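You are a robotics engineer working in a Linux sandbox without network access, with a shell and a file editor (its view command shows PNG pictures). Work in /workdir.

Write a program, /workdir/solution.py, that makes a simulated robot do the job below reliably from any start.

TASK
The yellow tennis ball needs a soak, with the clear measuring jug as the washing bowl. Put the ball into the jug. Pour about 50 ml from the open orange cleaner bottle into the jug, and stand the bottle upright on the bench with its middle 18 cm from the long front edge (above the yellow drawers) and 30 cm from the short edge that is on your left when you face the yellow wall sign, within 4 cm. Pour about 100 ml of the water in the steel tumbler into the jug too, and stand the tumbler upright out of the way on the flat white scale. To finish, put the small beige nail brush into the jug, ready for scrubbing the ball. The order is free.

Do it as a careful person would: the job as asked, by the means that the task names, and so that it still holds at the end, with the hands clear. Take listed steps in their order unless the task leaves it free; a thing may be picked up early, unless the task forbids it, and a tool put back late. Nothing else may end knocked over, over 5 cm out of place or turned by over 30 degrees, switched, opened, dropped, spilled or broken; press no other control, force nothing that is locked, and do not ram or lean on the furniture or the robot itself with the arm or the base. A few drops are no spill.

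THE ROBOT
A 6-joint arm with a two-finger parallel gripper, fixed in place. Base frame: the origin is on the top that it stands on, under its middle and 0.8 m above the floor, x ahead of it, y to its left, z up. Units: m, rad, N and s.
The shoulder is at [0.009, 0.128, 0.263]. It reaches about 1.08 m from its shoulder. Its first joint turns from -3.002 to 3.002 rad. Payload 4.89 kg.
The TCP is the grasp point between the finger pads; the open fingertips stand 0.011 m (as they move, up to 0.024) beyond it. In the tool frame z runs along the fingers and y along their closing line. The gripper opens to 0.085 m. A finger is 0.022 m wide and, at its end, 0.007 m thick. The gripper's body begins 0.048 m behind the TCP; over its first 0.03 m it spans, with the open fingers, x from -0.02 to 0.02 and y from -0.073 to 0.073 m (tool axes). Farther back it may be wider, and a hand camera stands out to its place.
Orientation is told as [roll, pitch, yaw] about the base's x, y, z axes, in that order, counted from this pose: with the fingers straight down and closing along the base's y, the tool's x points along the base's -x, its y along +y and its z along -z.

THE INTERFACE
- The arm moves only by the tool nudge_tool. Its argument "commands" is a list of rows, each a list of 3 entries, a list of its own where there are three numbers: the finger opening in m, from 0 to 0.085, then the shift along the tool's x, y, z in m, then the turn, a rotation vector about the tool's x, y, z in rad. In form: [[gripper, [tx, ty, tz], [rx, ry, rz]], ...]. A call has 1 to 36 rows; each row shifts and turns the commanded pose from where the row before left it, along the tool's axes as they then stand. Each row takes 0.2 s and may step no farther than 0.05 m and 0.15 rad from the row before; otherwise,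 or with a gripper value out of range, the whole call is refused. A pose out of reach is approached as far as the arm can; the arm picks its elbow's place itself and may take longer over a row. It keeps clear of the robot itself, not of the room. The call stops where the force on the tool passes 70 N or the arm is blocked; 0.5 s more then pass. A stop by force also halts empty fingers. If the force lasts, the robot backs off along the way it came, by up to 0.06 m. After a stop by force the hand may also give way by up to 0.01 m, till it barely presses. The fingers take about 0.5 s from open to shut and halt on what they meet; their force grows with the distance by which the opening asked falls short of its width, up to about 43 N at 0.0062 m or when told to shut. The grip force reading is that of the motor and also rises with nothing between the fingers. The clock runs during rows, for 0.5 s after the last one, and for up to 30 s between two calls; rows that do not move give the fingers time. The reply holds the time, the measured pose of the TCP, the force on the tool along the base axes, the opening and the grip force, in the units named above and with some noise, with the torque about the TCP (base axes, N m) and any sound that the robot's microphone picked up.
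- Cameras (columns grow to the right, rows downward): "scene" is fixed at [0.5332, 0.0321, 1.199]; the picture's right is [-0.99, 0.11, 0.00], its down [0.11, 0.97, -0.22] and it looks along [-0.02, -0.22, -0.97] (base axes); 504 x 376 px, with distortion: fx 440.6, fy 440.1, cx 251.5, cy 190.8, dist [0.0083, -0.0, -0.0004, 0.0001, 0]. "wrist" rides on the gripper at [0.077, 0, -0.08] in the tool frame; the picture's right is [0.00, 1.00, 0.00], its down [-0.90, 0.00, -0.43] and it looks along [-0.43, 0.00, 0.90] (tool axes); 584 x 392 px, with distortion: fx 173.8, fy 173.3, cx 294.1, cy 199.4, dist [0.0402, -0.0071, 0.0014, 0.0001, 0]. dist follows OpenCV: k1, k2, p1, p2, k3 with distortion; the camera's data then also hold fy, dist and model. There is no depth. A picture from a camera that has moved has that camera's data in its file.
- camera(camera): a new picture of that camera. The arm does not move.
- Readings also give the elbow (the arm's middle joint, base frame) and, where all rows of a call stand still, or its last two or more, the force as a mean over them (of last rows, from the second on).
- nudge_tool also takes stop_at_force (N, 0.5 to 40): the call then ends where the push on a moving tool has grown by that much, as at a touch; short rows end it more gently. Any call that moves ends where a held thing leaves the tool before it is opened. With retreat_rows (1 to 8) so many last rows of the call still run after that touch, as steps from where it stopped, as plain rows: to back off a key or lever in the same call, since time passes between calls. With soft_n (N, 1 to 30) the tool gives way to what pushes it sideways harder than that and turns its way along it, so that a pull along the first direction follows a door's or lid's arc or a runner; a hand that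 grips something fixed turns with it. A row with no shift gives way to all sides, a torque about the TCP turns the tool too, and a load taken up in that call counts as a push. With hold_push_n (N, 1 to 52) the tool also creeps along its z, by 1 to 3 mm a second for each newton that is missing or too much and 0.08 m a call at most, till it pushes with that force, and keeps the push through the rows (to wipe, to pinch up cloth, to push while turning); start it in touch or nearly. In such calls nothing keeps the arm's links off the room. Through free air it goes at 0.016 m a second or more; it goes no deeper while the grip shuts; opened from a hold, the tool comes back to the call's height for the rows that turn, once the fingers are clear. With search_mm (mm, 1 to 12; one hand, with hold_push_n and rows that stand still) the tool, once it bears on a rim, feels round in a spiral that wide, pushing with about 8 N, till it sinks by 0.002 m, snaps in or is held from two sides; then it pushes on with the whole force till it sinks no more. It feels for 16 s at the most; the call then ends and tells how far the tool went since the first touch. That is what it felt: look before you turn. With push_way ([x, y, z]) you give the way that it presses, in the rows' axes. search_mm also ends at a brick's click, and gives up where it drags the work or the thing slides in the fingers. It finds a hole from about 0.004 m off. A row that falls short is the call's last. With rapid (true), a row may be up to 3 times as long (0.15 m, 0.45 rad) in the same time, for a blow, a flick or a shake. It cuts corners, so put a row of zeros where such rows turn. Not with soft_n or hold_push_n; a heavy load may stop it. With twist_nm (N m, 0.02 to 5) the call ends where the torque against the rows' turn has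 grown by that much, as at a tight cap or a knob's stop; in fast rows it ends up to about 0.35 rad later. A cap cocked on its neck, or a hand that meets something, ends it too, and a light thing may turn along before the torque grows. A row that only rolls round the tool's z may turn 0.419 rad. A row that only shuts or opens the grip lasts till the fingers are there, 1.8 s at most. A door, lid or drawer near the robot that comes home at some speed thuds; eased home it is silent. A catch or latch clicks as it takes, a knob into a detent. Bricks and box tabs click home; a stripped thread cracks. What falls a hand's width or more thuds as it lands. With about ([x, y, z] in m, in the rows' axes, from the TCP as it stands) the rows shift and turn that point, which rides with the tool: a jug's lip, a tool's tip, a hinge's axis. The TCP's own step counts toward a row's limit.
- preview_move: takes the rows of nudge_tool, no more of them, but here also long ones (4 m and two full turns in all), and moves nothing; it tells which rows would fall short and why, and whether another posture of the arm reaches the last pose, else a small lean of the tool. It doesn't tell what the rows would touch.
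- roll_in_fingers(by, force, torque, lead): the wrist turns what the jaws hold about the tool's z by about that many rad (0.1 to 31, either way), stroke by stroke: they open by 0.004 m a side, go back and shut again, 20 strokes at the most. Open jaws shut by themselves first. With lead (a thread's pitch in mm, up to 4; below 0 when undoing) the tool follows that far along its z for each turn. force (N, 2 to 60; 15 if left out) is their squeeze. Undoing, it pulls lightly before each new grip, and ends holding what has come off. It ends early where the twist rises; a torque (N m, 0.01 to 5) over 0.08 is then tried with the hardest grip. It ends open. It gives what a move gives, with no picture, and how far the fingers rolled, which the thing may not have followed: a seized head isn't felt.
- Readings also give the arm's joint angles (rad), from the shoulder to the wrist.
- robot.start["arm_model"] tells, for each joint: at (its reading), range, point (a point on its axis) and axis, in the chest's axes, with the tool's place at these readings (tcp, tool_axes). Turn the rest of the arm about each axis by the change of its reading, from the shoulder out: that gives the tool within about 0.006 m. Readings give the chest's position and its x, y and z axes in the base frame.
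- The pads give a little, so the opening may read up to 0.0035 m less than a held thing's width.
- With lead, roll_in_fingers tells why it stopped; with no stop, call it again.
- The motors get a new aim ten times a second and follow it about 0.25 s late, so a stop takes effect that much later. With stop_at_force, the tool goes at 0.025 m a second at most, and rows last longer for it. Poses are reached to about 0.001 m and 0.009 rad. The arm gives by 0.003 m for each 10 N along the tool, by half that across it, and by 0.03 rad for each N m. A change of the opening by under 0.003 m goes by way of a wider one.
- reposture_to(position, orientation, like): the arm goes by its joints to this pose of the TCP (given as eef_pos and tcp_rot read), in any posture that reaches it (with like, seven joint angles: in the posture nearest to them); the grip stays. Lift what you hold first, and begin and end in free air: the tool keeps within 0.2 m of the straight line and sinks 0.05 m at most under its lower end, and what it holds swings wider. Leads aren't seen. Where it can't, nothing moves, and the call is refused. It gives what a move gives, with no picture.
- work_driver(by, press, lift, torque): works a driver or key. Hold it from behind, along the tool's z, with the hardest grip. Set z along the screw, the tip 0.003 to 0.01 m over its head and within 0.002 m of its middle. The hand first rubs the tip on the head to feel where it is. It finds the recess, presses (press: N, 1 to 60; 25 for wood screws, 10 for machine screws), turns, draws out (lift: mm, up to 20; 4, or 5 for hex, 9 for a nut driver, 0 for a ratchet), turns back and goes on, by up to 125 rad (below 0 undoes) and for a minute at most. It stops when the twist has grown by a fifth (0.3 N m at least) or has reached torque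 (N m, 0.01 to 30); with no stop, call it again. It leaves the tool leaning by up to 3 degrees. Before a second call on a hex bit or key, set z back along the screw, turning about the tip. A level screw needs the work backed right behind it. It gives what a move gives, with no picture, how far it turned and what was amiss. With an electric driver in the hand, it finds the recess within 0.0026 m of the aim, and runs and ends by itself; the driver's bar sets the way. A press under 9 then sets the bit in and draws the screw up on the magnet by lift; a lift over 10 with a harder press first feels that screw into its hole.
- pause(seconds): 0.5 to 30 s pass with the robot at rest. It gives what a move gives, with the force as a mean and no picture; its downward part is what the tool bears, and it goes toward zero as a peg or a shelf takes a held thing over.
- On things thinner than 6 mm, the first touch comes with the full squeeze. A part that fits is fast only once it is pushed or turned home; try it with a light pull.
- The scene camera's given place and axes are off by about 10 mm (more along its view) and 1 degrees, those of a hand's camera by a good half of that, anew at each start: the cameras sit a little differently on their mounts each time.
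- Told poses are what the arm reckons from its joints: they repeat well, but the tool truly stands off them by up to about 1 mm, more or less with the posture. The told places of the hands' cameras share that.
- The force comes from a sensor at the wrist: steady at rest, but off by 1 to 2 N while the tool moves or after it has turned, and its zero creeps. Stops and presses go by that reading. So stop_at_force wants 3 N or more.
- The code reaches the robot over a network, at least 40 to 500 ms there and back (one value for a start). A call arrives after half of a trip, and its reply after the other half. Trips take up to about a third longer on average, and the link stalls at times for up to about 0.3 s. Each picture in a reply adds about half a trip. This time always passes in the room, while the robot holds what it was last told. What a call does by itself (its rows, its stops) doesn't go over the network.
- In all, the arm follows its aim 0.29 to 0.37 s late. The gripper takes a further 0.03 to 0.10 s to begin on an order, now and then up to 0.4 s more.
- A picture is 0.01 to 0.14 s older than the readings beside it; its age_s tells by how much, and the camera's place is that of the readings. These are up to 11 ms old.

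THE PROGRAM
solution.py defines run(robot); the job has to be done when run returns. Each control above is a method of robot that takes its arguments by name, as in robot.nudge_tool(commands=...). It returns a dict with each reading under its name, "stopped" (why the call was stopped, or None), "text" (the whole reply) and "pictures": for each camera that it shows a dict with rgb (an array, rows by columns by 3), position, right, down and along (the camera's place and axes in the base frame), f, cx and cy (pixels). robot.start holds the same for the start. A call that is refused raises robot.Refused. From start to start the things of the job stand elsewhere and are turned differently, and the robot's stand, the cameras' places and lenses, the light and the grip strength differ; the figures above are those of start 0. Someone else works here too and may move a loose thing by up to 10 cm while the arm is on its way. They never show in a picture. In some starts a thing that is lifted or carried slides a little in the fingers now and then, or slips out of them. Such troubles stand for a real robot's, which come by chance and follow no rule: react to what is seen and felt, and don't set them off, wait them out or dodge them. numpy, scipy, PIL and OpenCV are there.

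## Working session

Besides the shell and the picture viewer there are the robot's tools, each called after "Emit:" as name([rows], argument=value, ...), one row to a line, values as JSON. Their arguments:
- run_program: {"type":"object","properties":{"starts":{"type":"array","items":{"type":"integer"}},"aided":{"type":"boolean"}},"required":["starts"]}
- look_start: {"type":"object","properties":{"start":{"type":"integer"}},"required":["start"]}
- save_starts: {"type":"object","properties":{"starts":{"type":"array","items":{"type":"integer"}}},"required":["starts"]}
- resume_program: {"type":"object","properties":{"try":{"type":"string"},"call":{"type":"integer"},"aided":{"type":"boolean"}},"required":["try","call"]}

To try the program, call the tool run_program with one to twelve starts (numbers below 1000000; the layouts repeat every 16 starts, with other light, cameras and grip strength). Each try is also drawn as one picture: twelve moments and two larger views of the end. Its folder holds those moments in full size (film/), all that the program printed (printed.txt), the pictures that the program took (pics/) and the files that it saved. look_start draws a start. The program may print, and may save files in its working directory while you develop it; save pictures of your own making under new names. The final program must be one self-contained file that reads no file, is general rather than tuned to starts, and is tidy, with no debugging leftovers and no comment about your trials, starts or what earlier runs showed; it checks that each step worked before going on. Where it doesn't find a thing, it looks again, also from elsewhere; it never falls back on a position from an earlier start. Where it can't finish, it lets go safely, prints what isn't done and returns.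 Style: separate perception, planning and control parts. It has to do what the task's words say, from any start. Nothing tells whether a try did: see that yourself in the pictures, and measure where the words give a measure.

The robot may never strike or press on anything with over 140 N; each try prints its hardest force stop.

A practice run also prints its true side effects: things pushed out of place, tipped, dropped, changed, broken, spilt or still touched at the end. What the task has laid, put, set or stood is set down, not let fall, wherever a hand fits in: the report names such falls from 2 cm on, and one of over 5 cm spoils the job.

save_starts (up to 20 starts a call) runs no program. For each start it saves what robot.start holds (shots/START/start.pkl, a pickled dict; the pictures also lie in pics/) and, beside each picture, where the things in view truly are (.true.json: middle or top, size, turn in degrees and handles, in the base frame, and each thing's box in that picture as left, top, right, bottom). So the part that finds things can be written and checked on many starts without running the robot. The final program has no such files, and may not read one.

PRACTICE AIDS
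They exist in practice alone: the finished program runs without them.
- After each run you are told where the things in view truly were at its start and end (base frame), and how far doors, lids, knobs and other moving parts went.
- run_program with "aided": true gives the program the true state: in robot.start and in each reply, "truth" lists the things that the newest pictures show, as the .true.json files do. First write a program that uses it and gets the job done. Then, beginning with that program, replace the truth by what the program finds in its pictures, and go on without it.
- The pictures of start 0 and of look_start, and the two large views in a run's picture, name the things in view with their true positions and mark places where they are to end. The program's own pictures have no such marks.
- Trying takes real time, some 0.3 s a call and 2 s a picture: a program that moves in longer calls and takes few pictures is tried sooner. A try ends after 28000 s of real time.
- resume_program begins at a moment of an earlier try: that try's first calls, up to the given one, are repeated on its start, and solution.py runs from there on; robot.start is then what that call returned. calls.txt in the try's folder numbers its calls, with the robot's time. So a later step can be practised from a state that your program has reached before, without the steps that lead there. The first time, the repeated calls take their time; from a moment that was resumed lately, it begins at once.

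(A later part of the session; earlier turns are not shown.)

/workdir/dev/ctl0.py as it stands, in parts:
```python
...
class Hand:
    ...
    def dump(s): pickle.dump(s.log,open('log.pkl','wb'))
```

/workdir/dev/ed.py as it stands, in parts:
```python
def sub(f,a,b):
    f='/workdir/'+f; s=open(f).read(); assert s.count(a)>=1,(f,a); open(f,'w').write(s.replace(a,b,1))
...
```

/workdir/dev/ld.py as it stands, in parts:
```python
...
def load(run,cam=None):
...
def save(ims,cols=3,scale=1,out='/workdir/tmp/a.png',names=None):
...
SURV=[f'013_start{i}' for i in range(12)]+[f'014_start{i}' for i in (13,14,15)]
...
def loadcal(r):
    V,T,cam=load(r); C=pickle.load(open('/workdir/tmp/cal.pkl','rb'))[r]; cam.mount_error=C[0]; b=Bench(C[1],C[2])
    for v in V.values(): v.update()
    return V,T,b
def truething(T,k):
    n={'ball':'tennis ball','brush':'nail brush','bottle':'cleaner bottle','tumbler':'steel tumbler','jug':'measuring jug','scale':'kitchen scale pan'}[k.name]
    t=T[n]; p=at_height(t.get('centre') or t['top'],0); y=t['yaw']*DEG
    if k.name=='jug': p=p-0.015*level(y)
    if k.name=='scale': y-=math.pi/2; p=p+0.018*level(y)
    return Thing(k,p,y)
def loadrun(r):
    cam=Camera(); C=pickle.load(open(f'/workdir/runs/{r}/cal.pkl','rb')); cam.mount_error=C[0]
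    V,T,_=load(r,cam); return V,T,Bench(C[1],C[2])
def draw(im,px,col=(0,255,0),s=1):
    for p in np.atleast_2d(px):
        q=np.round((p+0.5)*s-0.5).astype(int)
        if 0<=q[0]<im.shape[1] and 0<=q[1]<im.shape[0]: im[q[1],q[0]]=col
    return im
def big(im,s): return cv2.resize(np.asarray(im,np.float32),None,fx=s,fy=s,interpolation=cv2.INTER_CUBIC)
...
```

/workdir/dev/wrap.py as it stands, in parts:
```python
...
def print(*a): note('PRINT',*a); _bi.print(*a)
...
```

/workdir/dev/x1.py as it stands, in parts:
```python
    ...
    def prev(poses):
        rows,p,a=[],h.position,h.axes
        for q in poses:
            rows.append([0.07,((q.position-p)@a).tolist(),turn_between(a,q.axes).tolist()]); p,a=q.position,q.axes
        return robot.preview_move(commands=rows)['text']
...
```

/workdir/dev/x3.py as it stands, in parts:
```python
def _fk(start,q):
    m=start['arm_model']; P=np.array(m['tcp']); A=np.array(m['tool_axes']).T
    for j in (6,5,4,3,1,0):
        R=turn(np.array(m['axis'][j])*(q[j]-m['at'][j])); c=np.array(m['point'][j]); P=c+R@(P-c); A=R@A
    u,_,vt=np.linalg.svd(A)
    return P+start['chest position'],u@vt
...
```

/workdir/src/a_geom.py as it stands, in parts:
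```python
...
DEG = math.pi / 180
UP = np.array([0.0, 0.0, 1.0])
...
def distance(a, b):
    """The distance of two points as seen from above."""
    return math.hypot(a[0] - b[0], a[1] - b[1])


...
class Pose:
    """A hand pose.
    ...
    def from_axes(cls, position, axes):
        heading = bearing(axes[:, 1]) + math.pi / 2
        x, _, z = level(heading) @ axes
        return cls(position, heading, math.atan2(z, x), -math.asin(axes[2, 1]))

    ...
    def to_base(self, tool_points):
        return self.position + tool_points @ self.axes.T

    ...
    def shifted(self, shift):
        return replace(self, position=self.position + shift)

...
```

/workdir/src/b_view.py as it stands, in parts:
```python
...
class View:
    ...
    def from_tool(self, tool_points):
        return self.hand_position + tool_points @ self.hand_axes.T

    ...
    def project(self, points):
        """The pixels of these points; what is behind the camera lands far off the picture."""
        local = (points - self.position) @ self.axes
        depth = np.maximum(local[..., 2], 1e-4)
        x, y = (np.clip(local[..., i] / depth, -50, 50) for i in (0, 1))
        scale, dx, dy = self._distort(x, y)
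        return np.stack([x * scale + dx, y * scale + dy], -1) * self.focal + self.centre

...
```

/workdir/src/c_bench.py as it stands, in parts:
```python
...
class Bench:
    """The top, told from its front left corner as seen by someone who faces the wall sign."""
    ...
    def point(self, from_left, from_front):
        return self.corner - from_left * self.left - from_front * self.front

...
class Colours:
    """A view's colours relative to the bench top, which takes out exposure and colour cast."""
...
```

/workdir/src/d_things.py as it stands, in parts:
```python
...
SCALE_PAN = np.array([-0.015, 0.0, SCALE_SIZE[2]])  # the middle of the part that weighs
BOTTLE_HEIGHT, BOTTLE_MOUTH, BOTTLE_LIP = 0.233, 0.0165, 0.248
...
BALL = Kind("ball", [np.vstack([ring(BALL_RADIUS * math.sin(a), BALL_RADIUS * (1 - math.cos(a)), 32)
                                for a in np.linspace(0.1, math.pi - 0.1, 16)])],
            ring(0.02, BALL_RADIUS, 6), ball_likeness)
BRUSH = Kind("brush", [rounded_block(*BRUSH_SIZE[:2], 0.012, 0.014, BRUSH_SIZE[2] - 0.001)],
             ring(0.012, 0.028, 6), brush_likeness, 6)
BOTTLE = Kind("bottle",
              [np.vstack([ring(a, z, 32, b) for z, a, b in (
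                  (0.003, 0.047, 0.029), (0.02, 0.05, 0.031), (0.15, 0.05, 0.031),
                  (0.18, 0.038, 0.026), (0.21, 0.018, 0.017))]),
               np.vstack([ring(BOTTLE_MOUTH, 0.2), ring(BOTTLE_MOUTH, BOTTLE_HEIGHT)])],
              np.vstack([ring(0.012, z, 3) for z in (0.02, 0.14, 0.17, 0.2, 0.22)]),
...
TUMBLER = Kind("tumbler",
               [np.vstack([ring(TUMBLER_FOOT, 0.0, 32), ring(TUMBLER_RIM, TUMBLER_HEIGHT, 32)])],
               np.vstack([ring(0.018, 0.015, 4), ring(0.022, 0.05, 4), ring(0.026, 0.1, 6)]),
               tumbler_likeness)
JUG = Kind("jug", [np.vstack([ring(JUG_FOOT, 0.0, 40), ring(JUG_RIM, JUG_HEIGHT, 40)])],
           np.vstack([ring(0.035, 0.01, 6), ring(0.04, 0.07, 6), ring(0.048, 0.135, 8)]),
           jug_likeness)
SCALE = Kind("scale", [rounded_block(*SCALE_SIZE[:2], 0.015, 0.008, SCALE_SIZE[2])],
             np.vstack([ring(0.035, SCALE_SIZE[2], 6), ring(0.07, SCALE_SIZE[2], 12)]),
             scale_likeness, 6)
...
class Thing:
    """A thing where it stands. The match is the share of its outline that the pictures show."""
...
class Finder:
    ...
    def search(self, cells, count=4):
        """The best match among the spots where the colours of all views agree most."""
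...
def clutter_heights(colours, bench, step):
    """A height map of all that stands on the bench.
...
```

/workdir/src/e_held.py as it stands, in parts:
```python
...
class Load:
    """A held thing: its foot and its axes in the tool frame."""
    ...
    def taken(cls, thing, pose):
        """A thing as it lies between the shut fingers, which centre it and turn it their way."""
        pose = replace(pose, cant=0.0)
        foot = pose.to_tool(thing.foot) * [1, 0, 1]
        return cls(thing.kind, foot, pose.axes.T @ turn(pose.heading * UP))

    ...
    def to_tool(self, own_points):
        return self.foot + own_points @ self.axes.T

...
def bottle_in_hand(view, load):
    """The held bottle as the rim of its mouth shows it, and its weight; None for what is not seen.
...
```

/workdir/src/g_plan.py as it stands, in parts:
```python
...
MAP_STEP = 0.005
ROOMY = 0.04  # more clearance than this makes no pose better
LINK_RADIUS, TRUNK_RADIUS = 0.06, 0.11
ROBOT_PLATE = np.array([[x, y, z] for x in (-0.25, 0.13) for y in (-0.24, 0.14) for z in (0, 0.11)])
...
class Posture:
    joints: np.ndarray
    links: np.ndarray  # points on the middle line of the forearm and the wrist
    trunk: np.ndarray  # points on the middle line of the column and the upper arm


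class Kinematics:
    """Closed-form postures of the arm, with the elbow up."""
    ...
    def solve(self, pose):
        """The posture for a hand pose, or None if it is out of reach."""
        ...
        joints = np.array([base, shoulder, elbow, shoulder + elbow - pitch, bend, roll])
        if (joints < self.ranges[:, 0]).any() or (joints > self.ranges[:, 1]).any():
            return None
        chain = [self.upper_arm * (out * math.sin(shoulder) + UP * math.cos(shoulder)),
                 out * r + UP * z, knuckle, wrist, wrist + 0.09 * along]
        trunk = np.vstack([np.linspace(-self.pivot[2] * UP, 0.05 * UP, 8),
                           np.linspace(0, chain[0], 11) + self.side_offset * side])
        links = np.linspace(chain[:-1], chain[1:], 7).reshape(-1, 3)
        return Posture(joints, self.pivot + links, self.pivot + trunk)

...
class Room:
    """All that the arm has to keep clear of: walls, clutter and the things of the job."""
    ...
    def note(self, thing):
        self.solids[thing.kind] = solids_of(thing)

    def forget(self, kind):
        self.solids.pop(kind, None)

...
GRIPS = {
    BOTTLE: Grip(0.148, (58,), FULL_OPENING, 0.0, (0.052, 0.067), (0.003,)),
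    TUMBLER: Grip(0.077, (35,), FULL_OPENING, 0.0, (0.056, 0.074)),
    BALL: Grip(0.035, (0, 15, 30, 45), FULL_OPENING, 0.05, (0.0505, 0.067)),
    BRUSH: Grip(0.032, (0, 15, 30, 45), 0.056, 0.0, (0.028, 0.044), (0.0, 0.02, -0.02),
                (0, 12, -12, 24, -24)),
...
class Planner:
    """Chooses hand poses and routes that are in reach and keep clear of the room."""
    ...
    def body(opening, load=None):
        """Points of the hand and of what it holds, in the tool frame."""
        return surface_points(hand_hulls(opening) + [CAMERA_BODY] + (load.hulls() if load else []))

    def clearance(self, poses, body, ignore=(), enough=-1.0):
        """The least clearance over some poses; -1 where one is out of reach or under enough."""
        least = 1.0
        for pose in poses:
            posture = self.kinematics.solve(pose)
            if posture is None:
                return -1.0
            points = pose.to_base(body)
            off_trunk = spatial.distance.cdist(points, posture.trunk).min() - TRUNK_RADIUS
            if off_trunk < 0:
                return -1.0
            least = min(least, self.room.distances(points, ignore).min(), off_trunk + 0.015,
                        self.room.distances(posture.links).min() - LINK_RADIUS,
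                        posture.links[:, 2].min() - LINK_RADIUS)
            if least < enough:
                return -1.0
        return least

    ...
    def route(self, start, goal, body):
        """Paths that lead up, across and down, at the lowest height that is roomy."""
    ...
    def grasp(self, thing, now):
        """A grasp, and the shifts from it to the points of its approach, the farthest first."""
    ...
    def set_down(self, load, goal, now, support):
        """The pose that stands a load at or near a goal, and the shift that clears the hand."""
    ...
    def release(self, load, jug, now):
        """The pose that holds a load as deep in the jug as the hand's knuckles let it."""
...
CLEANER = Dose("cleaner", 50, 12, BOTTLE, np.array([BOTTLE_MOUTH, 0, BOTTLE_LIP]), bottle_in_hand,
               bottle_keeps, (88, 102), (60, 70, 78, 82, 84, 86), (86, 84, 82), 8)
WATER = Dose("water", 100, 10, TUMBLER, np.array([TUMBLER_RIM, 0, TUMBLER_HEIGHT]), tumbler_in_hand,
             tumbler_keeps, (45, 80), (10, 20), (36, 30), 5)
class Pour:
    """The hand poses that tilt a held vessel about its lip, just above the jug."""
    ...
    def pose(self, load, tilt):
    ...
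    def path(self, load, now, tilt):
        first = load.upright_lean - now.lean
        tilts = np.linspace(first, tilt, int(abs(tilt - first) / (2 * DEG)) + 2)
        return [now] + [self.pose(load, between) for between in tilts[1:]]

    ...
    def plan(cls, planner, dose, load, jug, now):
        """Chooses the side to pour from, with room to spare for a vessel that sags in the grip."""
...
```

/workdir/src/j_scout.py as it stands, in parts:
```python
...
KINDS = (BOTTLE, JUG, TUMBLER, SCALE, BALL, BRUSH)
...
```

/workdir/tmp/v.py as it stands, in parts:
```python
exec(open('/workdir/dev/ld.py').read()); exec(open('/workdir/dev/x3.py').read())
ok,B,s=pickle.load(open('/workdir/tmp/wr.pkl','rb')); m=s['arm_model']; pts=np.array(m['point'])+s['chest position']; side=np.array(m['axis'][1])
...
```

```bash
cd /workdir && cat src/e_held.py dev/wrap.py dev/ld.py dev/ed.py dev/t_gauge.py dev/t_plan.py dev/x3.py; ls; ls runs 2>/dev/null
```

```text
# ======================================================================================
# Perception: what the hand holds, and the liquids
# ======================================================================================

@dataclass(frozen=True)
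class Load:
    """A held thing: its foot and its axes in the tool frame."""
    kind: Kind
    foot: np.ndarray
    axes: np.ndarray

    @classmethod
    def taken(cls, thing, pose):
        """A thing as it lies between the shut fingers, which centre it and turn it their way."""
        pose = replace(pose, cant=0.0)
        foot = pose.to_tool(thing.foot) * [1, 0, 1]
        return cls(thing.kind, foot, pose.axes.T @ turn(pose.heading * UP))

    @property
    def upright_lean(self):
        """The lean of the hand at which the thing stands upright."""
        return math.atan2(self.axes[0, 2], -self.axes[2, 2])

    def to_tool(self, own_points):
        return self.foot + own_points @ self.axes.T

    @property
    def grasp_point(self):
        """In the thing's own axes."""
        return -self.foot @ self.axes

    def moved(self, shift, pitch=0.0, roll=0.0, pivot=np.zeros(3)):
        """Shifted in the fingers along its own axes, and turned about a point of the tool."""
        rotation = turn([roll, pitch, 0.0])
        return Load(self.kind, pivot + rotation @ (self.foot + self.axes @ shift - pivot),
                    rotation @ self.axes)

    def up(self, hand_axes_):
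        """The room's vertical in the thing's own axes."""
        return (hand_axes_ @ self.axes)[2]

    def tilt(self, hand_axes_):
        return math.acos(np.clip(self.up(hand_axes_)[2], -1, 1))

    def hulls(self):
        return [self.to_tool(hull) for hull in self.kind.hulls]

    def standing(self, place, heading):
        """The hand pose that stands the thing on a place."""
        return Pose.putting(self.foot, place, heading, self.upright_lean)


def snap(view, curve, edges, start, spread, windows):
    """Fits a curve, given as points by curve(values), to the edges in a picture.

    edges(pixels) tells the edge strength along rows of pixels that cross the curve outward.
    The values are kept near their start by their spread. The search narrows by the windows,
    in pixels. Gives the values and the share of the visible curve that lies on an edge.
    """
    values = np.array(start, float)
    beside_palm = view.uncovered(hand_hulls(view.opening)[-1:], 2)
    for window in windows:
        pixels = view.project(curve(values))
        tangents = np.gradient(pixels, axis=0)
        normals = tangents[:, ::-1] * [1, -1] / (np.linalg.norm(tangents, axis=1)[:, None] + 1e-9)
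        normals *= np.sign(((pixels - pixels.mean(0)) * normals).sum())
        offsets = np.arange(-window - 3, window + 3.1, 0.5)
        across = pixels[:, None] + offsets[:, None] * normals[:, None]
        visible = ndimage.minimum_filter1d(sample_pixels(beside_palm, across), 9) > 0.99
        strength = edges(across) * visible * (np.abs(offsets) <= window)
        best = np.clip((strength / (1 + (offsets / window) ** 2)).argmax(1), 1, len(offsets) - 2)
        before, peak, after = (strength[np.arange(len(best)), best + k] for k in (-1, 0, 1))
        found = offsets[best] + np.clip(
            0.25 * (before - after) / np.minimum(before - 2 * peak + after, -1e-9), -0.5, 0.5)
        weights = np.clip(peak, 0, 1)

        def misses(trial):
            return ((view.project(curve(trial)) - pixels) * normals).sum(1) - found

        def misfit(trial):
            tolerance = max(0.5, window / 6)
            miss = misses(trial) / tolerance
            robust = np.sign(miss) * np.sqrt(weights * np.log1p(miss ** 2))
            return np.append(robust, (trial - start) / spread)

        values = optimize.least_squares(misfit, values, x_scale=spread, max_nfev=30).x
    on_edge = (np.abs(misses(values)) < 1.2) & (weights > 0.25)
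    return values, on_edge.sum() / (visible[:, len(offsets) // 2].sum() + 5)


def colour_edges(view, darkness, usual):
    """Edge strength as the change of the log colour, as a share of the usual change."""
    logs = np.log(cv2.GaussianBlur(view.rgb, (0, 0), 0.8) + darkness)

    def edges(across):
        slope = ndimage.gaussian_filter1d(sample_pixels(logs, across), 1.5, axis=1, order=1)
        return np.linalg.norm(slope, axis=-1) / usual
    return edges


def falling_edges(image, usual):
    """Edge strength as the outward drop of an image, as a share of the usual drop."""
    def edges(across):
        return -ndimage.gaussian_filter1d(sample_pixels(image, across), 2, axis=1, order=1) / usual
    return edges


def fit_rim(view, load, rim, edges, spread, windows):
    """A held vessel moved so that its rim lies on the picture's edges, and how much of it does."""
    def moved(values):
        return load.moved(values[:3], *values[3:])

    change, share = snap(view, lambda values: view.from_tool(moved(values).to_tool(rim)), edges,
                         np.zeros(5), np.array(spread), windows)
    return moved(change), share


def bottle_in_hand(view, load):
    """The held bottle as the rim of its mouth shows it, and its weight; None for what is not seen.

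    A circle fits a picture in two ways. The one that is nearer to the last known grip counts.
    """
    rim, edges = ring(BOTTLE_MOUTH, BOTTLE_HEIGHT, 90), colour_edges(view, 10, 0.04)
    best, top = None, 0.6
    for slide, sag in product((0, 0.007, 0.014), (0, 5, 10, -5)):
        found, share = fit_rim(view, load.moved(-slide * UP, sag * DEG), rim, edges,
                               (0.002, 0.002, 0.004, 0.05, 0.02), (24, 12, 6, 3, 2))
        across, _, along = np.abs(found.grasp_point - load.grasp_point)
        share -= (40 * max(across - 0.003, 0) + 3 * along
                  + 0.4 * abs(found.upright_lean - load.upright_lean))
        if share > top:
            best, top = found, share
        if top > 0.87:
            break
    return best, best and bottle_weight(view, best)


def bottle_weight(view, load):
    """The weight in g of the nearly level bottle, or None if its blue cleaner does not show.

    Through the mouth the camera sees how far the cleaner has run up the bottle's shoulder.
    """
    off_axis = np.arange(0.04, 0.017, -0.0001)
    shoulder = np.column_stack([off_axis, np.zeros_like(off_axis), 0.2473 - off_axis / 0.541])
    strips = shoulder + np.array([[[0, y, 0]] for y in (-0.0015, 0, 0.0015)])
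    red, _, blue = view.sample(cv2.GaussianBlur(view.rgb, (0, 0), 0.7),
                               view.from_tool(load.to_tool(strips))).mean(0).T + 3
    drop = -ndimage.gaussian_filter1d((blue - red) / (blue + red), 4, order=1)
    camera = ((view.position - view.hand_position) @ view.hand_axes - load.foot) @ load.axes
    for z in (BOTTLE_HEIGHT, 0.217):  # the line of sight has to pass both ends of the neck
        passing = camera + (shoulder - camera) * (camera[2] - z) / (camera[2] - shoulder[:, 2:])
        drop[np.linalg.norm(passing[:, :2], axis=1) > BOTTLE_MOUTH - 0.001] = 0
    tip, past = drop.argmax(), load.tilt(view.hand_axes) / DEG - 88
    if drop[tip] < 0.01 or not (-8.5 < past < -1 and drop[max(tip - 3, 0):tip + 4].all()):
        return None
    return 363.6 - 21.8 * past - (13.85 - 0.5 * past) * (1000 * off_axis[tip] - 20)


def tumbler_bore(z):
    return 0.0248 + 0.095 * z


def water_under(height, tilt):
    """The ml that the tilted tumbler holds under a surface which meets its axis at a height."""
    z = np.linspace(0.004, TUMBLER_HEIGHT, 200)
    chord = np.clip((height - z) / max(math.tan(tilt), 1e-6) / tumbler_bore(z), -1, 1)
    areas = tumbler_bore(z) ** 2 * (math.pi / 2 + np.arcsin(chord) + chord * np.sqrt(1 - chord ** 2))
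    return 1.02e6 * areas.mean() * np.ptp(z)


def tumbler_in_hand(view, load):
    """The held tumbler as its rim and its waterline show it, and the ml of water in it.

    The rim gives its place and the level waterline its lean. What is not found is None.
    """
    rim = np.roll(ring(TUMBLER_RIM, TUMBLER_HEIGHT, 120), 27, 0)[:55]  # not before the fingers
    load, share = fit_rim(view, load, rim, colour_edges(view, 25, 0.06),
                          (0.002, 0.002, 0.003, 0.001, 0.001), (14, 8, 4, 2))
    if share < 0.5:
        return None, None
    if load.tilt(view.hand_axes) > 42 * DEG:
        return load, None

    def leaning(values):
        return load.moved(np.zeros(3), *values[1:], load.to_tool(TUMBLER_HEIGHT * UP))

    def waterline(values):
        up, circle = leaning(values).up(view.hand_axes), ring(1, 0, 72)
        rise = circle @ up / up[2]
        z = (values[0] - tumbler_bore(0) * rise) / (1 + (tumbler_bore(1) - tumbler_bore(0)) * rise)
        z = np.clip(z, 0.004, TUMBLER_HEIGHT)[:, None]
        return view.from_tool(leaning(values).to_tool(circle * tumbler_bore(z) + z * UP))

    edges = falling_edges(np.log(cv2.GaussianBlur(view.rgb.mean(-1), (0, 0), 0.7) + 10), 0.04)
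    fits = [snap(view, waterline, edges, np.array([height, 0, 0]), np.array([0.01, 0.04, 0.02]),
                 (5, 3, 2)) for height in np.arange(0.025, 0.09, 0.012)]
    values, share = max(fits, key=lambda fit: fit[1] * (fit[0][0] > 0.018))
    if share < 0.82:
        return load, None
    return leaning(values), water_under(values[0], leaning(values).tilt(view.hand_axes))


import pickle as _pk, traceback as _tb, builtins as _bi, time as _tm
_LOG=[]; _NOTES=[]; _TAG=['']; _LAST=[None]; _CALLS=[0]; _TRUE={}
def _fmt(a):
    if isinstance(a,(float,np.floating)): return '%.3g'%a if abs(a)<100 else '%.0f'%a
    if isinstance(a,np.ndarray): return np.array2string(a,precision=1,suppress_small=True)
    return str(a)
def note(*a): _NOTES.append('%5.1f c%d #%d '%(_LAST[0]['time'] if _LAST[0] else 0,_CALLS[0],len(_LOG)-1)+' '.join(map(_fmt,a)))
def mark(t): _TAG[0]=t
def print(*a): note('PRINT',*a); _bi.print(*a)
class _Spy:
    def __init__(s,r):
        s.r=r; s.start=r.start; s.Refused=r.Refused; s.keep(r.start)
    def keep(s,x):
        _LAST[0]={k:v for k,v in x.items() if k not in('pictures','truth','text')}
        if x.get('stopped'): note('STOPPED' if 'as was asked' not in x['stopped'] else 'touch',x['stopped'][:70],np.array(x['eef_pos'])*1000,np.array(x['wrist_force']))
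        for l in x.get('text','').split('\n'):
            if l.startswith('heard'): note(l)
        return x
    def nudge_tool(s,**k): _CALLS[0]+=1; return s.keep(s.r.nudge_tool(**k))
    def pause(s,**k): _CALLS[0]+=1; return s.keep(s.r.pause(**k))
    def camera(s,camera):
        _CALLS[0]+=1; r=s.r.camera(camera=camera); _LOG.append((_TAG[0] or 'n%d'%len(_LOG),camera,dict(r,reading=_LAST[0],load=_JOB[0].hand.load and (_JOB[0].hand.load.kind.name,_JOB[0].hand.load.foot,_JOB[0].hand.load.axes)))); _TAG[0]=''; return r
_JOB=[]
def _after(cls,name,f):
    old=getattr(cls,name) if not isinstance(cls,dict) else cls[name]
    def new(*a,**k):
        r=old(*a,**k); f(r,*a,**k); return r
    if isinstance(cls,dict): cls[name]=new
    else: setattr(cls,name,new)
_after(Job,'__init__',lambda r,s,robot:_JOB.append(s))
_after(globals(),'find_thing',lambda t,k,c,cells:note('found',k.name,t.foot[:2]*1000,t.yaw/DEG,t.match,len(c)))
_after(globals(),'area_in_jug',lambda a,j,c,l,z:note('area',l.__name__,a*1e4))
_after(Finder,'refine',lambda t,s,t0:len(s.views)==1 and note('watch',t.kind.name,(t.foot-t0.foot)[:2]*1000,(t.yaw-t0.yaw)/DEG,t.match))
_after(Planner,'grasp',lambda r,s,t,now:note('grasp',t.kind.name,r[0].angles/DEG,(r[0].position-t.foot)*1000))
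_after(Planner,'set_down',lambda r,s,l,g,now,sup:note('set_down',r[0].angles/DEG,(r[0].to_base(l.foot)-g)*1000,'z',r[0].position[2]*1000))
_after(Job,'close_in',lambda r,s,*a:note('width',s.hand.width,s.hand.reading['grip_force']))
_after(Job,'let_run',lambda r,s,p,t:note('ran',p.heading/DEG,'aim %.2f got %.2f'%(t/DEG,s.hand.load.tilt(s.hand.axes)/DEG)))
def _tr(r,s,view=None):
    L=s.hand.load
    if L: note('track lean %.1f tilt %.1f'%(L.upright_lean/DEG,L.tilt(s.hand.axes)/DEG),-L.foot@L.axes*1000,r,'LOST' if L is _tr.last else '')
    _tr.last=L
_tr.last=None
_after(Job,'track',_tr)
_run=run
def run(robot):
    t0=_tm.process_time()
    try: _run(_Spy(robot))
    except Exception: note(_tb.format_exc()); _bi.print(_tb.format_exc()[-400:])
    finally:
        note('cpu',_tm.process_time()-t0)
        _pk.dump(_LOG,open('log.pkl','wb')); open('notes.txt','w').write('\n'.join(_NOTES)+'\n')
        j=_JOB[0]; b=j.scout.bench
        if b: _pk.dump((j.hand.camera.mount_error,b.corner,b.front),open('cal.pkl','wb'))
import sys,pickle,glob,json,time
from PIL import Image
for _f in sorted(glob.glob('/workdir/src/[a-y]_*.py')): exec(compile(open(_f).read(),_f,'exec'))
def rpy(r): return Rotation.from_euler('xyz',r).as_matrix()@np.diag([-1.,1,-1])
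def mkview(pic,cam,rd=None):
    if rd is None:
        A=np.column_stack([pic['right'],pic['down'],pic['along']]); u,_,vt=np.linalg.svd(A); A=u@vt
        s,c=0.4297,0.903; M=np.array([[0,-c,-s],[1,0,0],[0,-s,c]]); R=A@M.T
        return View(pic,cam,np.array(pic['position'])-R@np.array([0.077,0,-0.08]),R,0.085)
    return View(pic,cam,np.array(rd['eef_pos']),rpy(rd['tcp_rot']),rd['gripper_width'])
def load(run,cam=None):
    cam=cam or Camera(); V={}; T={}
    for tag,c,r in pickle.load(open(f'/workdir/runs/{run}/log.pkl','rb')):
        for t in r.get('truth') or []: T.setdefault(t['name'],t)
        if c=='wrist':
            v=mkview(r['pictures'][c],cam,r.get('reading')); v.truth={t['name']:t for t in r.get('truth') or []}; v.reading=r.get('reading'); v.tag=tag
            k=tag
            while k in V: k+="'"
            V[k]=v
    return V,T,cam
def save(ims,cols=3,scale=1,out='/workdir/tmp/a.png',names=None):
    L=[]
    for k,i in enumerate(ims):
        i=np.clip(i,0,255).astype(np.uint8)
        if i.ndim==2: i=np.dstack([i]*3)
        if scale!=1: i=cv2.resize(i,None,fx=scale,fy=scale,interpolation=cv2.INTER_AREA if scale<1 else cv2.INTER_CUBIC)
        i=np.ascontiguousarray(i)
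        if names: cv2.putText(i,str(names[k]),(4,14),0,0.5,(255,255,0))
        L.append(i)
    h=max(i.shape[0] for i in L); w=max(i.shape[1] for i in L)
    W=np.zeros((h*(-(-len(L)//cols)),w*cols,3),np.uint8)
    for k,i in enumerate(L): W[(k//cols)*h:(k//cols)*h+i.shape[0],(k%cols)*w:(k%cols)*w+i.shape[1]]=i
    Image.fromarray(W).save(out)
SURV=[f'013_start{i}' for i in range(12)]+[f'014_start{i}' for i in (13,14,15)]
def benchframe(T):
    b=T['cleaning bench top']; yaw=(b['yaw']-90)*DEG; return at_height(b['top'],0),level(yaw),level(yaw+math.pi/2)
def loadcal(r):
    V,T,cam=load(r); C=pickle.load(open('/workdir/tmp/cal.pkl','rb'))[r]; cam.mount_error=C[0]; b=Bench(C[1],C[2])
    for v in V.values(): v.update()
    return V,T,b
def truething(T,k):
    n={'ball':'tennis ball','brush':'nail brush','bottle':'cleaner bottle','tumbler':'steel tumbler','jug':'measuring jug','scale':'kitchen scale pan'}[k.name]
    t=T[n]; p=at_height(t.get('centre') or t['top'],0); y=t['yaw']*DEG
    if k.name=='jug': p=p-0.015*level(y)
    if k.name=='scale': y-=math.pi/2; p=p+0.018*level(y)
    return Thing(k,p,y)
def loadrun(r):
    cam=Camera(); C=pickle.load(open(f'/workdir/runs/{r}/cal.pkl','rb')); cam.mount_error=C[0]
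    V,T,_=load(r,cam); return V,T,Bench(C[1],C[2])
def draw(im,px,col=(0,255,0),s=1):
    for p in np.atleast_2d(px):
        q=np.round((p+0.5)*s-0.5).astype(int)
        if 0<=q[0]<im.shape[1] and 0<=q[1]<im.shape[0]: im[q[1],q[0]]=col
    return im
def big(im,s): return cv2.resize(np.asarray(im,np.float32),None,fx=s,fy=s,interpolation=cv2.INTER_CUBIC)
KN={k.name:k for k in KINDS}
def loadlog(r):
    """list of views by picture number, with the load the program believed in"""
    cam=Camera(); C=pickle.load(open(f'/workdir/runs/{r}/cal.pkl','rb')); cam.mount_error=C[0]; V=[]
    for tag,c,x in pickle.load(open(f'/workdir/runs/{r}/log.pkl','rb')):
        v=mkview(x['pictures'][c],cam,x['reading']); v.truth={t['name']:t for t in x.get('truth') or []}; v.reading=x['reading']; v.tag=tag
        v.load=x.get('load') and Load(KN[x['load'][0]],*x['load'][1:])
        if v.load: v.clear&=v.uncovered(v.load.hulls(),10)
        V.append(v)
    return V,Bench(C[1],C[2])
def trueload(v,kind):
    n={'bottle':'cleaner bottle','tumbler':'steel tumbler','ball':'tennis ball','brush':'nail brush'}[kind.name]; t=v.truth.get(n)
    return t and {k:t[k] for k in ('centre','tilt','yaw')}
def sub(f,a,b):
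    f='/workdir/'+f; s=open(f).read(); assert s.count(a)>=1,(f,a); open(f,'w').write(s.replace(a,b,1))
def between(f,a,b,new):
    f='/workdir/'+f; s=open(f).read(); i=s.index(a); j=s.index(b,i) if b else len(s); open(f,'w').write(s[:i]+new+s[j:])
exec(open('/workdir/dev/ld.py').read())
L0=Load.taken(Thing(BOTTLE,np.array([0,0,0.])),Pose(np.array([0,0,.148]),0,58*DEG))
print('sag sign',L0.moved(np.zeros(3),5*DEG).upright_lean/DEG)
W={'018_start0':[386,360,322,263],'018_start10':[386,339,293,236],'018_start3':[386,373,360,316]}
f=lambda w:'  -' if w is None else '%3.0f'%w
for run,w in W.items():
    V,T,b=loadrun(run)
    for c in range(3):
        o=[]; L=L0
        for ab,ts in (('a',(80,84,86)),('b',(86,84,80))):
            for t in ts:
                v=V[f'c{c}{ab}{t}']; L,x=bottle_in_hand(v,L); o.append('%.1f:%s'%(L.tilt(v.hand_axes)/DEG,f(x and x-w[c+(ab=='b')])))
        print(run,w[c],w[c+1],' '.join(o))
for r in (0,2,3,7):
    V,T,b=loadrun('015_start%d'%r); o=[]; L=L0
    for k in ('60','70','78','82','85','87','88','89',"88'","85'","82'"):
        v=V['bottle'+k]; L,x=bottle_in_hand(v,L); o.append('%.1f:%s'%(L.tilt(v.hand_axes)/DEG,f(x)))
    print(r,'lean %.1f'%(L.upright_lean/DEG),' '.join(o))
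for r,ks in (('019_start2',range(16,32)),('019_start5',range(16,31)),('019_start13',[16,17,18]+list(range(25,54)))):
    V,b=loadlog(r); L=V[16].load; o=[]
    for k in ks:
        v=V[k]; M,x=bottle_in_hand(v,L); L=M or L; o.append('%.1f/%d:%s%s'%(L.tilt(v.hand_axes)/DEG,trueload(v,BOTTLE)['tilt'],f(x),'' if M else '!'))
    print(r,' '.join(o))
exec(open('/workdir/dev/ld.py').read())
def note(*a): pass
for r in SURV:
    V,T,b=loadcal(r); C=[Colours(v,b) for v in V.values()]; t0=time.time()
    th=[truething(T,k) for k in KINDS]; room=Room(b,clutter_heights(C,b,MAP_STEP),th)
    kin=Kinematics(pickle.load(open('/workdir/shots/0/start.pkl','rb'))); P=Planner(kin,room); now=Pose(np.array([.3,0,.45]),math.pi,0.4); s=r[-2:]
    def go(goal,body):
        global now
        ps=P.route(now,goal,body); now=ps[-1][-1]; return ps[1][0].position[2]
    try:
      for k,lip,st in ((BOTTLE,[BOTTLE_MOUTH,0,BOTTLE_HEIGHT],100),(TUMBLER,[TUMBLER_RIM,0,TUMBLER_HEIGHT],80),(BALL,0,0),(BRUSH,0,0)):
        t=room.things[k.name]; g,ap=P.grasp(t,now); body=P.body(GRIPS[k.name].opening); c=P.clearance([g]+[g.shifted(x) for x in ap],body,[k]); go(g.shifted(ap[0]),body)
        s+=' |%s %3.0f %2.0f %.0f %.0f c%2.0f'%(k.name[:2],g.heading/DEG,g.lean/DEG,g.cant/DEG,distance(g.position,t.foot)*1000,min(c*1000,99)); L=Load.taken(t,g); room.forget(k); now=g.shifted(.17*UP); body=P.body(.06,L)
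        if st:
            p=Pour.plan(P,L,np.array(lip),room.things['jug'],st*DEG,now); z=go(p.pose(0),body); pl=b.point(.3,.18) if k is BOTTLE else at_height(room.things['scale'].foot,.018)
            d,cl=P.set_down(L,pl,now,[SCALE]); z2=go(d.shifted(.17*UP),body); s+=' p%3.0f %.2f s%3.0f c%2.0f %.2f'%(p.heading/DEG,z,d.heading/DEG,min(99,1000*P.clearance([d],P.body(.085),[SCALE])),z2); now=d.shifted(cl); room.note(Thing(k,pl,d.heading))
        else:
            d=P.release(L,room.things['jug'],now); z=go(d.shifted(.12*UP),body); s+=' r%3.0f %.2f'%(d.heading/DEG,z)
    except Failure as e: s+=' FAIL %s'%e
    print(s,'%.0fs'%(time.time()-t0))


def _fk(start,q):
    m=start['arm_model']; P=np.array(m['tcp']); A=np.array(m['tool_axes']).T
    for j in (6,5,4,3,1,0):
        R=turn(np.array(m['axis'][j])*(q[j]-m['at'][j])); c=np.array(m['point'][j]); P=c+R@(P-c); A=R@A
    u,_,vt=np.linalg.svd(A)
    return P+start['chest position'],u@vt
def run(robot):
    import pickle
    s=robot.start; q0=np.array(s['arm_model']['at']); rng=np.random.default_rng(0); out=[]
    for n in range(420):
        q=q0.copy(); q[4]=rng.uniform(0.2,3.6); q[5]=rng.choice([rng.uniform(.25,1.1),rng.uniform(2.1,2.9),rng.uniform(.25,2.9)]); q[6]=rng.uniform(-3,3)
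        mid=q0.copy(); mid[6]=q[6]
        Q=np.vstack([np.linspace(q0,mid,5)[1:],np.linspace(mid,q,33)[1:]])
        P,A=_fk(s,q0); rows=[]
        for qq in Q:
            p,a=_fk(s,qq); rows.append([.085,((p-P)@A).tolist(),turn_between(A,a).tolist()]); P,A=p,a
        out.append((Q,robot.preview_move(commands=rows)['text']))
    pickle.dump((out,{k:s[k] for k in('arm_model','chest position')}),open('prev.pkl','wb'))
build.sh
dev
pics
runs
shots
solution.py
src
start0
tmp
002_start1
003_start0
004_start0
004_start16
005_start0
006_start0
007_start0
008_start0
009_start0
010_start0
011_start0
011_start10
011_start11
011_start16
011_start2
011_start32
012_start10
013_start0
013_start1
013_start10
013_start11
013_start2
013_start3
013_start4
013_start5
013_start6
013_start7
013_start8
013_start9
014_start13
014_start14
014_start15
015_start0
015_start2
015_start3
015_start7
016_start3
017_start0
018_start0
018_start10
018_start3
018_start5
019_start13
019_start2
019_start5
019_start8
020_start8
021_start0
```

```bash
cd /workdir && python3 - <<'E'
exec(open('dev/ed.py').read())
sub('src/g_plan.py',"LINK_RADIUS, TRUNK_RADIUS = 0.06, 0.11","LINK_RADIUS, FOREARM_RADIUS, TRUNK_RADIUS = 0.06, 0.069, 0.11")
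sub('src/g_plan.py',"    trunk: np.ndarray  # points","    forearm: np.ndarray  # those of them that a sharply bent hand can meet, set closely\n    trunk: np.ndarray  # points")
sub('src/g_plan.py',"        return Posture(joints, self.pivot + links, self.pivot + trunk)","        forearm = np.linspace(chain[:2], chain[1:3], 20).reshape(-1, 3)\n        return Posture(joints, *(self.pivot + points for points in (links, forearm, trunk)))")
sub('src/g_plan.py',"            if off_trunk < 0:\n","            off_forearm = spatial.distance.cdist(points, posture.forearm).min() - FOREARM_RADIUS\n            if min(off_trunk, off_forearm) < 0:\n")
E
cat > dev/t_plan.py <<'E'
exec(open('/workdir/dev/ld.py').read())
import os
def layout(r):
    f='/workdir/tmp/lay_%s.pkl'%r
    if not os.path.exists(f):
        V,T,b=loadcal(r); C=[Colours(v,b) for v in V.values()]; pickle.dump((T,b.corner,b.front,clutter_heights(C,b,MAP_STEP)),open(f,'wb'))
    T,c,fr,h=pickle.load(open(f,'rb')); return T,Bench(c,fr),h
kin=Kinematics(pickle.load(open('/workdir/shots/0/start.pkl','rb')))
def go(goal,body):
    global now
    ps=P.route(now,goal,body); now=ps[-1][-1]; return ps[1][0].position[2]
if __name__=='__main__':
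  for r in [SURV[int(i)] for i in sys.argv[1:]] or SURV:
    T,b,h=layout(r); t0=time.time()
    th={k:truething(T,k) for k in KINDS}; room=Room(b,h,th.values())
    P=Planner(kin,room); now=Pose(np.array([.3,0,.45]),math.pi,0.4); s=r[-2:]
    try:
      for k,dose in ((BOTTLE,CLEANER),(TUMBLER,WATER),(BALL,0),(BRUSH,0)):
        t=th[k]; g,ap=P.grasp(t,now); body=P.body(GRIPS[k].opening); c=P.clearance([g]+[g.shifted(x) for x in ap],body,[k]); go(g.shifted(ap[0]),body)
        s+=' |%s %3.0f %2.0f %.0f %.0f c%2.0f'%(k.name[:2],g.heading/DEG,g.lean/DEG,g.cant/DEG,distance(g.position,t.foot)*1000,min(c*1000,99)); L=Load.taken(t,g); room.forget(k); now=g.shifted(.17*UP); body=P.body(.06,L)
        if dose:
            p=Pour.plan(P,dose,L,th[JUG],now); z=go(p.pose(L,0),body); pl=b.point(.3,.18) if k is BOTTLE else th[SCALE].to_base(SCALE_PAN)
            d,cl=P.set_down(L,pl,now,None if k is BOTTLE else SCALE); z2=go(d.shifted(.17*UP),body); s+=' p%3.0f %.2f s%3.0f c%2.0f %.2f'%(p.heading/DEG,z,d.heading/DEG,min(99,1000*P.clearance([d],P.body(.085),[SCALE])),z2); now=d.shifted(cl); room.note(Thing(k,pl,d.heading))
        else:
            d=P.release(L,th[JUG],now); z=go(d.shifted(.12*UP),body); s+=' r%3.0f %.2f'%(d.heading/DEG,z)
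    except Failure as e: s+=' FAIL %s'%e
    print(s,'%.0fs'%(time.time()-t0),flush=True)
E
export OMP_NUM_THREADS=1; timeout 570 python3 dev/t_plan.py
```

```text
t0 FAIL there is no room to take the bottle 0s
t1 |bo 102 58 0 3 c26 FAIL there is no free way for the hand 1s
t2 |bo  35 58 0 3 c12 p 50 0.34 s 60 c45 0.34 |tu  80 35 0 0 c43 FAIL there is no free way for the hand 2s
t3 |bo 192 58 0 3 c16 p110 0.34 s 60 c43 0.34 |tu 150 35 0 0 c49 p130 0.27 s-20 c21 0.27 |ba  20  0 0 0 c43 r 20 0.21 |br   6  0 -24 0 c-2 r 20 0.24 2s
t4 |bo 197 58 0 3 c21 p100 0.34 s 60 c50 0.34 FAIL there is no free way for the hand 2s
t5 FAIL there is no free way for the hand 1s
t6 |bo  31 58 0 3 c 7 p 50 0.34 s 60 c44 0.34 FAIL there is no free way for the hand 2s
t7 |bo 183 58 0 3 c24 p110 0.32 s 60 c46 0.31 |tu 110 35 0 0 c45 FAIL there is no free way for the hand 2s
t8 |bo 106 58 0 3 c 0 p110 0.34 s 70 c59 0.34 |tu 210 35 0 0 c40 FAIL there is no free way for the hand 2s
t9 |bo  90 58 0 3 c40 p 90 0.34 s 60 c49 0.34 |tu 150 35 0 0 c49 FAIL there is no free way for the hand 2s
10 |bo  90 58 0 3 c 8 p 90 0.34 s 70 c56 0.34 |tu 100 35 0 0 c49 p100 0.27 s-30 c22 0.27 |ba 120  0 0 0 c41 r120 0.21 |br  94  0 -12 20 c36 r 90 0.23 3s
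11 |bo 104 58 0 3 c12 p100 0.34 s 60 c43 0.34 |tu  90 35 0 0 c49 FAIL there is no free way for the hand 2s
13 |bo  90 58 0 3 c12 p 90 0.34 s 60 c46 0.34 |tu 210 35 0 0 c-1 FAIL there is no free way for the hand 1s
14 |bo  90 58 0 3 c 7 p 90 0.34 s 70 c56 0.34 FAIL there is no free way for the hand 1s
15 FAIL there is no room to take the bottle 0s
```

```bash
cd /workdir && cat > dev/t_g3.py <<'E'
exec(open('/workdir/dev/ld.py').read())
L0=Load.taken(Thing(BOTTLE,np.array([0,0,0.])),Pose(np.array([0,0,.148]),0,58*DEG))
W={'018_start0':[386,360,322,263],'018_start10':[386,339,293,236],'018_start3':[386,373,360,316]}
ims=[];names=[]
def crop(v,L,nm):
    c=v.project(v.from_tool(L.to_tool(BOTTLE_HEIGHT*UP))).round().astype(int); h=42
    im=big(v.rgb[c[1]-h:c[1]+h,c[0]-h:c[0]+h],3)*1.5
    off=np.array([.04,.035,.03,.025,.02]); sh=np.column_stack([off,0*off,0.2473-off/.541])
    px=v.project(v.from_tool(L.to_tool(sh)))-(c-h)
    for d in (-8,8): draw(im,px+[d,0],(0,255,0),3)
    ims.append(im); names.append(nm)
for run,w in W.items():
    V,T,b=loadrun(run); L=L0
    for k in ('c0a86','c0b86','c0b84','c0b80','c1b86','c1b84'):
        v=V[k]; L,x=bottle_in_hand(v,L); crop(v,L,'%s %s %s'%(k,x and round(x),w[int(k[1])+(k[2]=='b')]))
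save(ims,6,names=names)
E
python3 dev/t_g3.py
```

```text
(no output)
```

```bash
cd /workdir && ls runs/021_start0 runs/020_start8; cat > dev/t_self.py <<'E'
exec(open('/workdir/dev/ld.py').read())
import re
out,s=pickle.load(open('/workdir/runs/021_start0/prev.pkl','rb'))
kin=Kinematics(s)
src=open('/workdir/dev/x3.py').read(); exec(src[:src.index('def run')])
body=Planner.body(.085)
import collections
print(collections.Counter(re.sub(r'[-\d.]+','N',t)[:160] for Q,t in out).most_common(6))
rows=[]
for Q,t in out:
    m=re.search(r'row (\d+)',t); bad=int(m.group(1)) if m and 'every row' not in t else None
    ds=[]
    for q in Q:
        p,a=_fk(s,q); pose=Pose.from_axes(p,a); po=kin.solve(pose)
        if po is None: ds.append((np.nan,np.nan,np.nan,np.nan)); continue
        D=spatial.distance.cdist(pose.to_base(body),po.forearm).min(0).reshape(20,2).min(0)
        ds.append((*D,po.joints[4],np.abs(po.joints-q[[0,1,3,4,5,6]]).max()))
    ds=np.array(ds); rows.append((bad,ds))
ok=np.vstack([ds[:(b-1 if b else 99)] for b,ds in rows]); ok=ok[~np.isnan(ok[:,0])]
print('ok poses',len(ok),np.percentile(ok[:,0],[0,1,5,50]),np.percentile(ok[:,1],[0,1,5,50]))
for lo in np.arange(0,3,.25):
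    m=(ok[:,2]>lo)&(ok[:,2]<=lo+.25)
    if m.any(): print(lo,m.sum(),ok[m,:2].min(0).round(3))
for b,ds in rows:
    if b: print(b,ds[b-1].round(3),end=' | ')
E
python3 dev/t_self.py | cut -c1-3000
```

```text
runs/020_start8:
calls.txt
film
film.png
printed.txt
solution.py

runs/021_start0:
calls.txt
film
film.png
pics
prev.pkl
printed.txt
solution.py
[('every row is in reach', 385), ("would fall short: row N, N, N (row N: the arm would meet the robot's body; short by N m and N rad; no clear posture reaches the last pose from here; it does wit", 8), ("would fall short: row N, N (row N: the arm would meet the robot's body; short by N m and N rad; no clear posture reaches the last pose from here; it does with t", 8), ("would fall short: row N (row N: the arm would meet the robot's body; short by N m and N rad; no clear posture reaches the last pose from here; it does with the ", 4), ("would fall short: row N, N, N, N (row N: the arm would meet the robot's body; short by N m and N rad; no clear posture reaches the last pose from here; it does ", 4), ("would fall short: row N, N, N, N, N (row N: the arm would meet the robot's body; short by N m and N rad; no clear posture reaches the last pose from here; it do", 3)]
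ok poses 14917 [0.00623476 0.0350067  0.07238748 0.1621455 ] [0.00363127 0.03474145 0.07120045 0.11847195]
0.25 222 [0.223 0.117]
0.5 737 [0.193 0.117]
0.75 1233 [0.171 0.117]
1.0 1821 [0.166 0.117]
1.25 2264 [0.141 0.117]
1.5 4017 [0.103 0.105]
1.75 1834 [0.073 0.079]
2.0 1506 [0.046 0.051]
2.25 893 [0.026 0.026]
2.5 357 [0.01  0.007]
2.75 33 [0.006 0.004]
34 [0.057 0.057 2.758 0.   ] | 32 [0.064 0.064 2.682 0.   ] | 36 [0.064 0.064 2.575 0.   ] | 35 [0.061 0.061 2.599 0.   ] | 35 [0.058 0.068 2.816 0.   ] | 34 [0.064 0.064 2.725 0.   ] | 34 [0.056 0.056 2.659 0.   ] | 36 [0.03 0.03 2.71 0.  ] | 35 [0.06  0.06  2.605 0.   ] | 33 [0.06  0.06  2.617 0.   ] | 31 [0.054 0.054 2.683 0.   ] | 33 [0.066 0.066 2.662 0.   ] | 33 [0.061 0.061 2.604 0.   ] | 34 [0.065 0.065 2.558 0.   ] | 33 [6.300e-02 6.300e-02 2.575e+00 1.000e-03] | 35 [0.056 0.071 2.502 0.   ] | 32 [0.061 0.061 2.646 0.   ] | 28 [6.600e-02 6.600e-02 2.554e+00 1.000e-03] | 30 [0.059 0.059 2.646 0.   ] | 34 [0.054 0.054 2.686 0.   ] | 35 [0.06  0.06  2.627 0.   ] | 29 [0.064 0.064 2.59  0.   ] | 31 [0.059 0.059 2.641 0.   ] | 34 [6.300e-02 6.300e-02 2.643e+00 1.000e-03] | 36 [0.06  0.06  2.623 0.   ] | 36 [0.056 0.056 2.669 0.   ] | 35 [0.057 0.057 2.73  0.   ] | 29 [6.100e-02 6.100e-02 2.604e+00 1.000e-03] | 34 [0.061 0.061 2.597 0.   ] | 35 [0.057 0.063 2.637 0.   ] | 28 [0.065 0.065 2.564 0.   ] | 32 [0.061 0.061 2.596 0.   ] | 30 [0.065 0.065 2.638 0.   ] | 35 [0.054 0.054 2.684 0.   ] | 34 [0.051 0.051 2.78  0.   ] | 
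```

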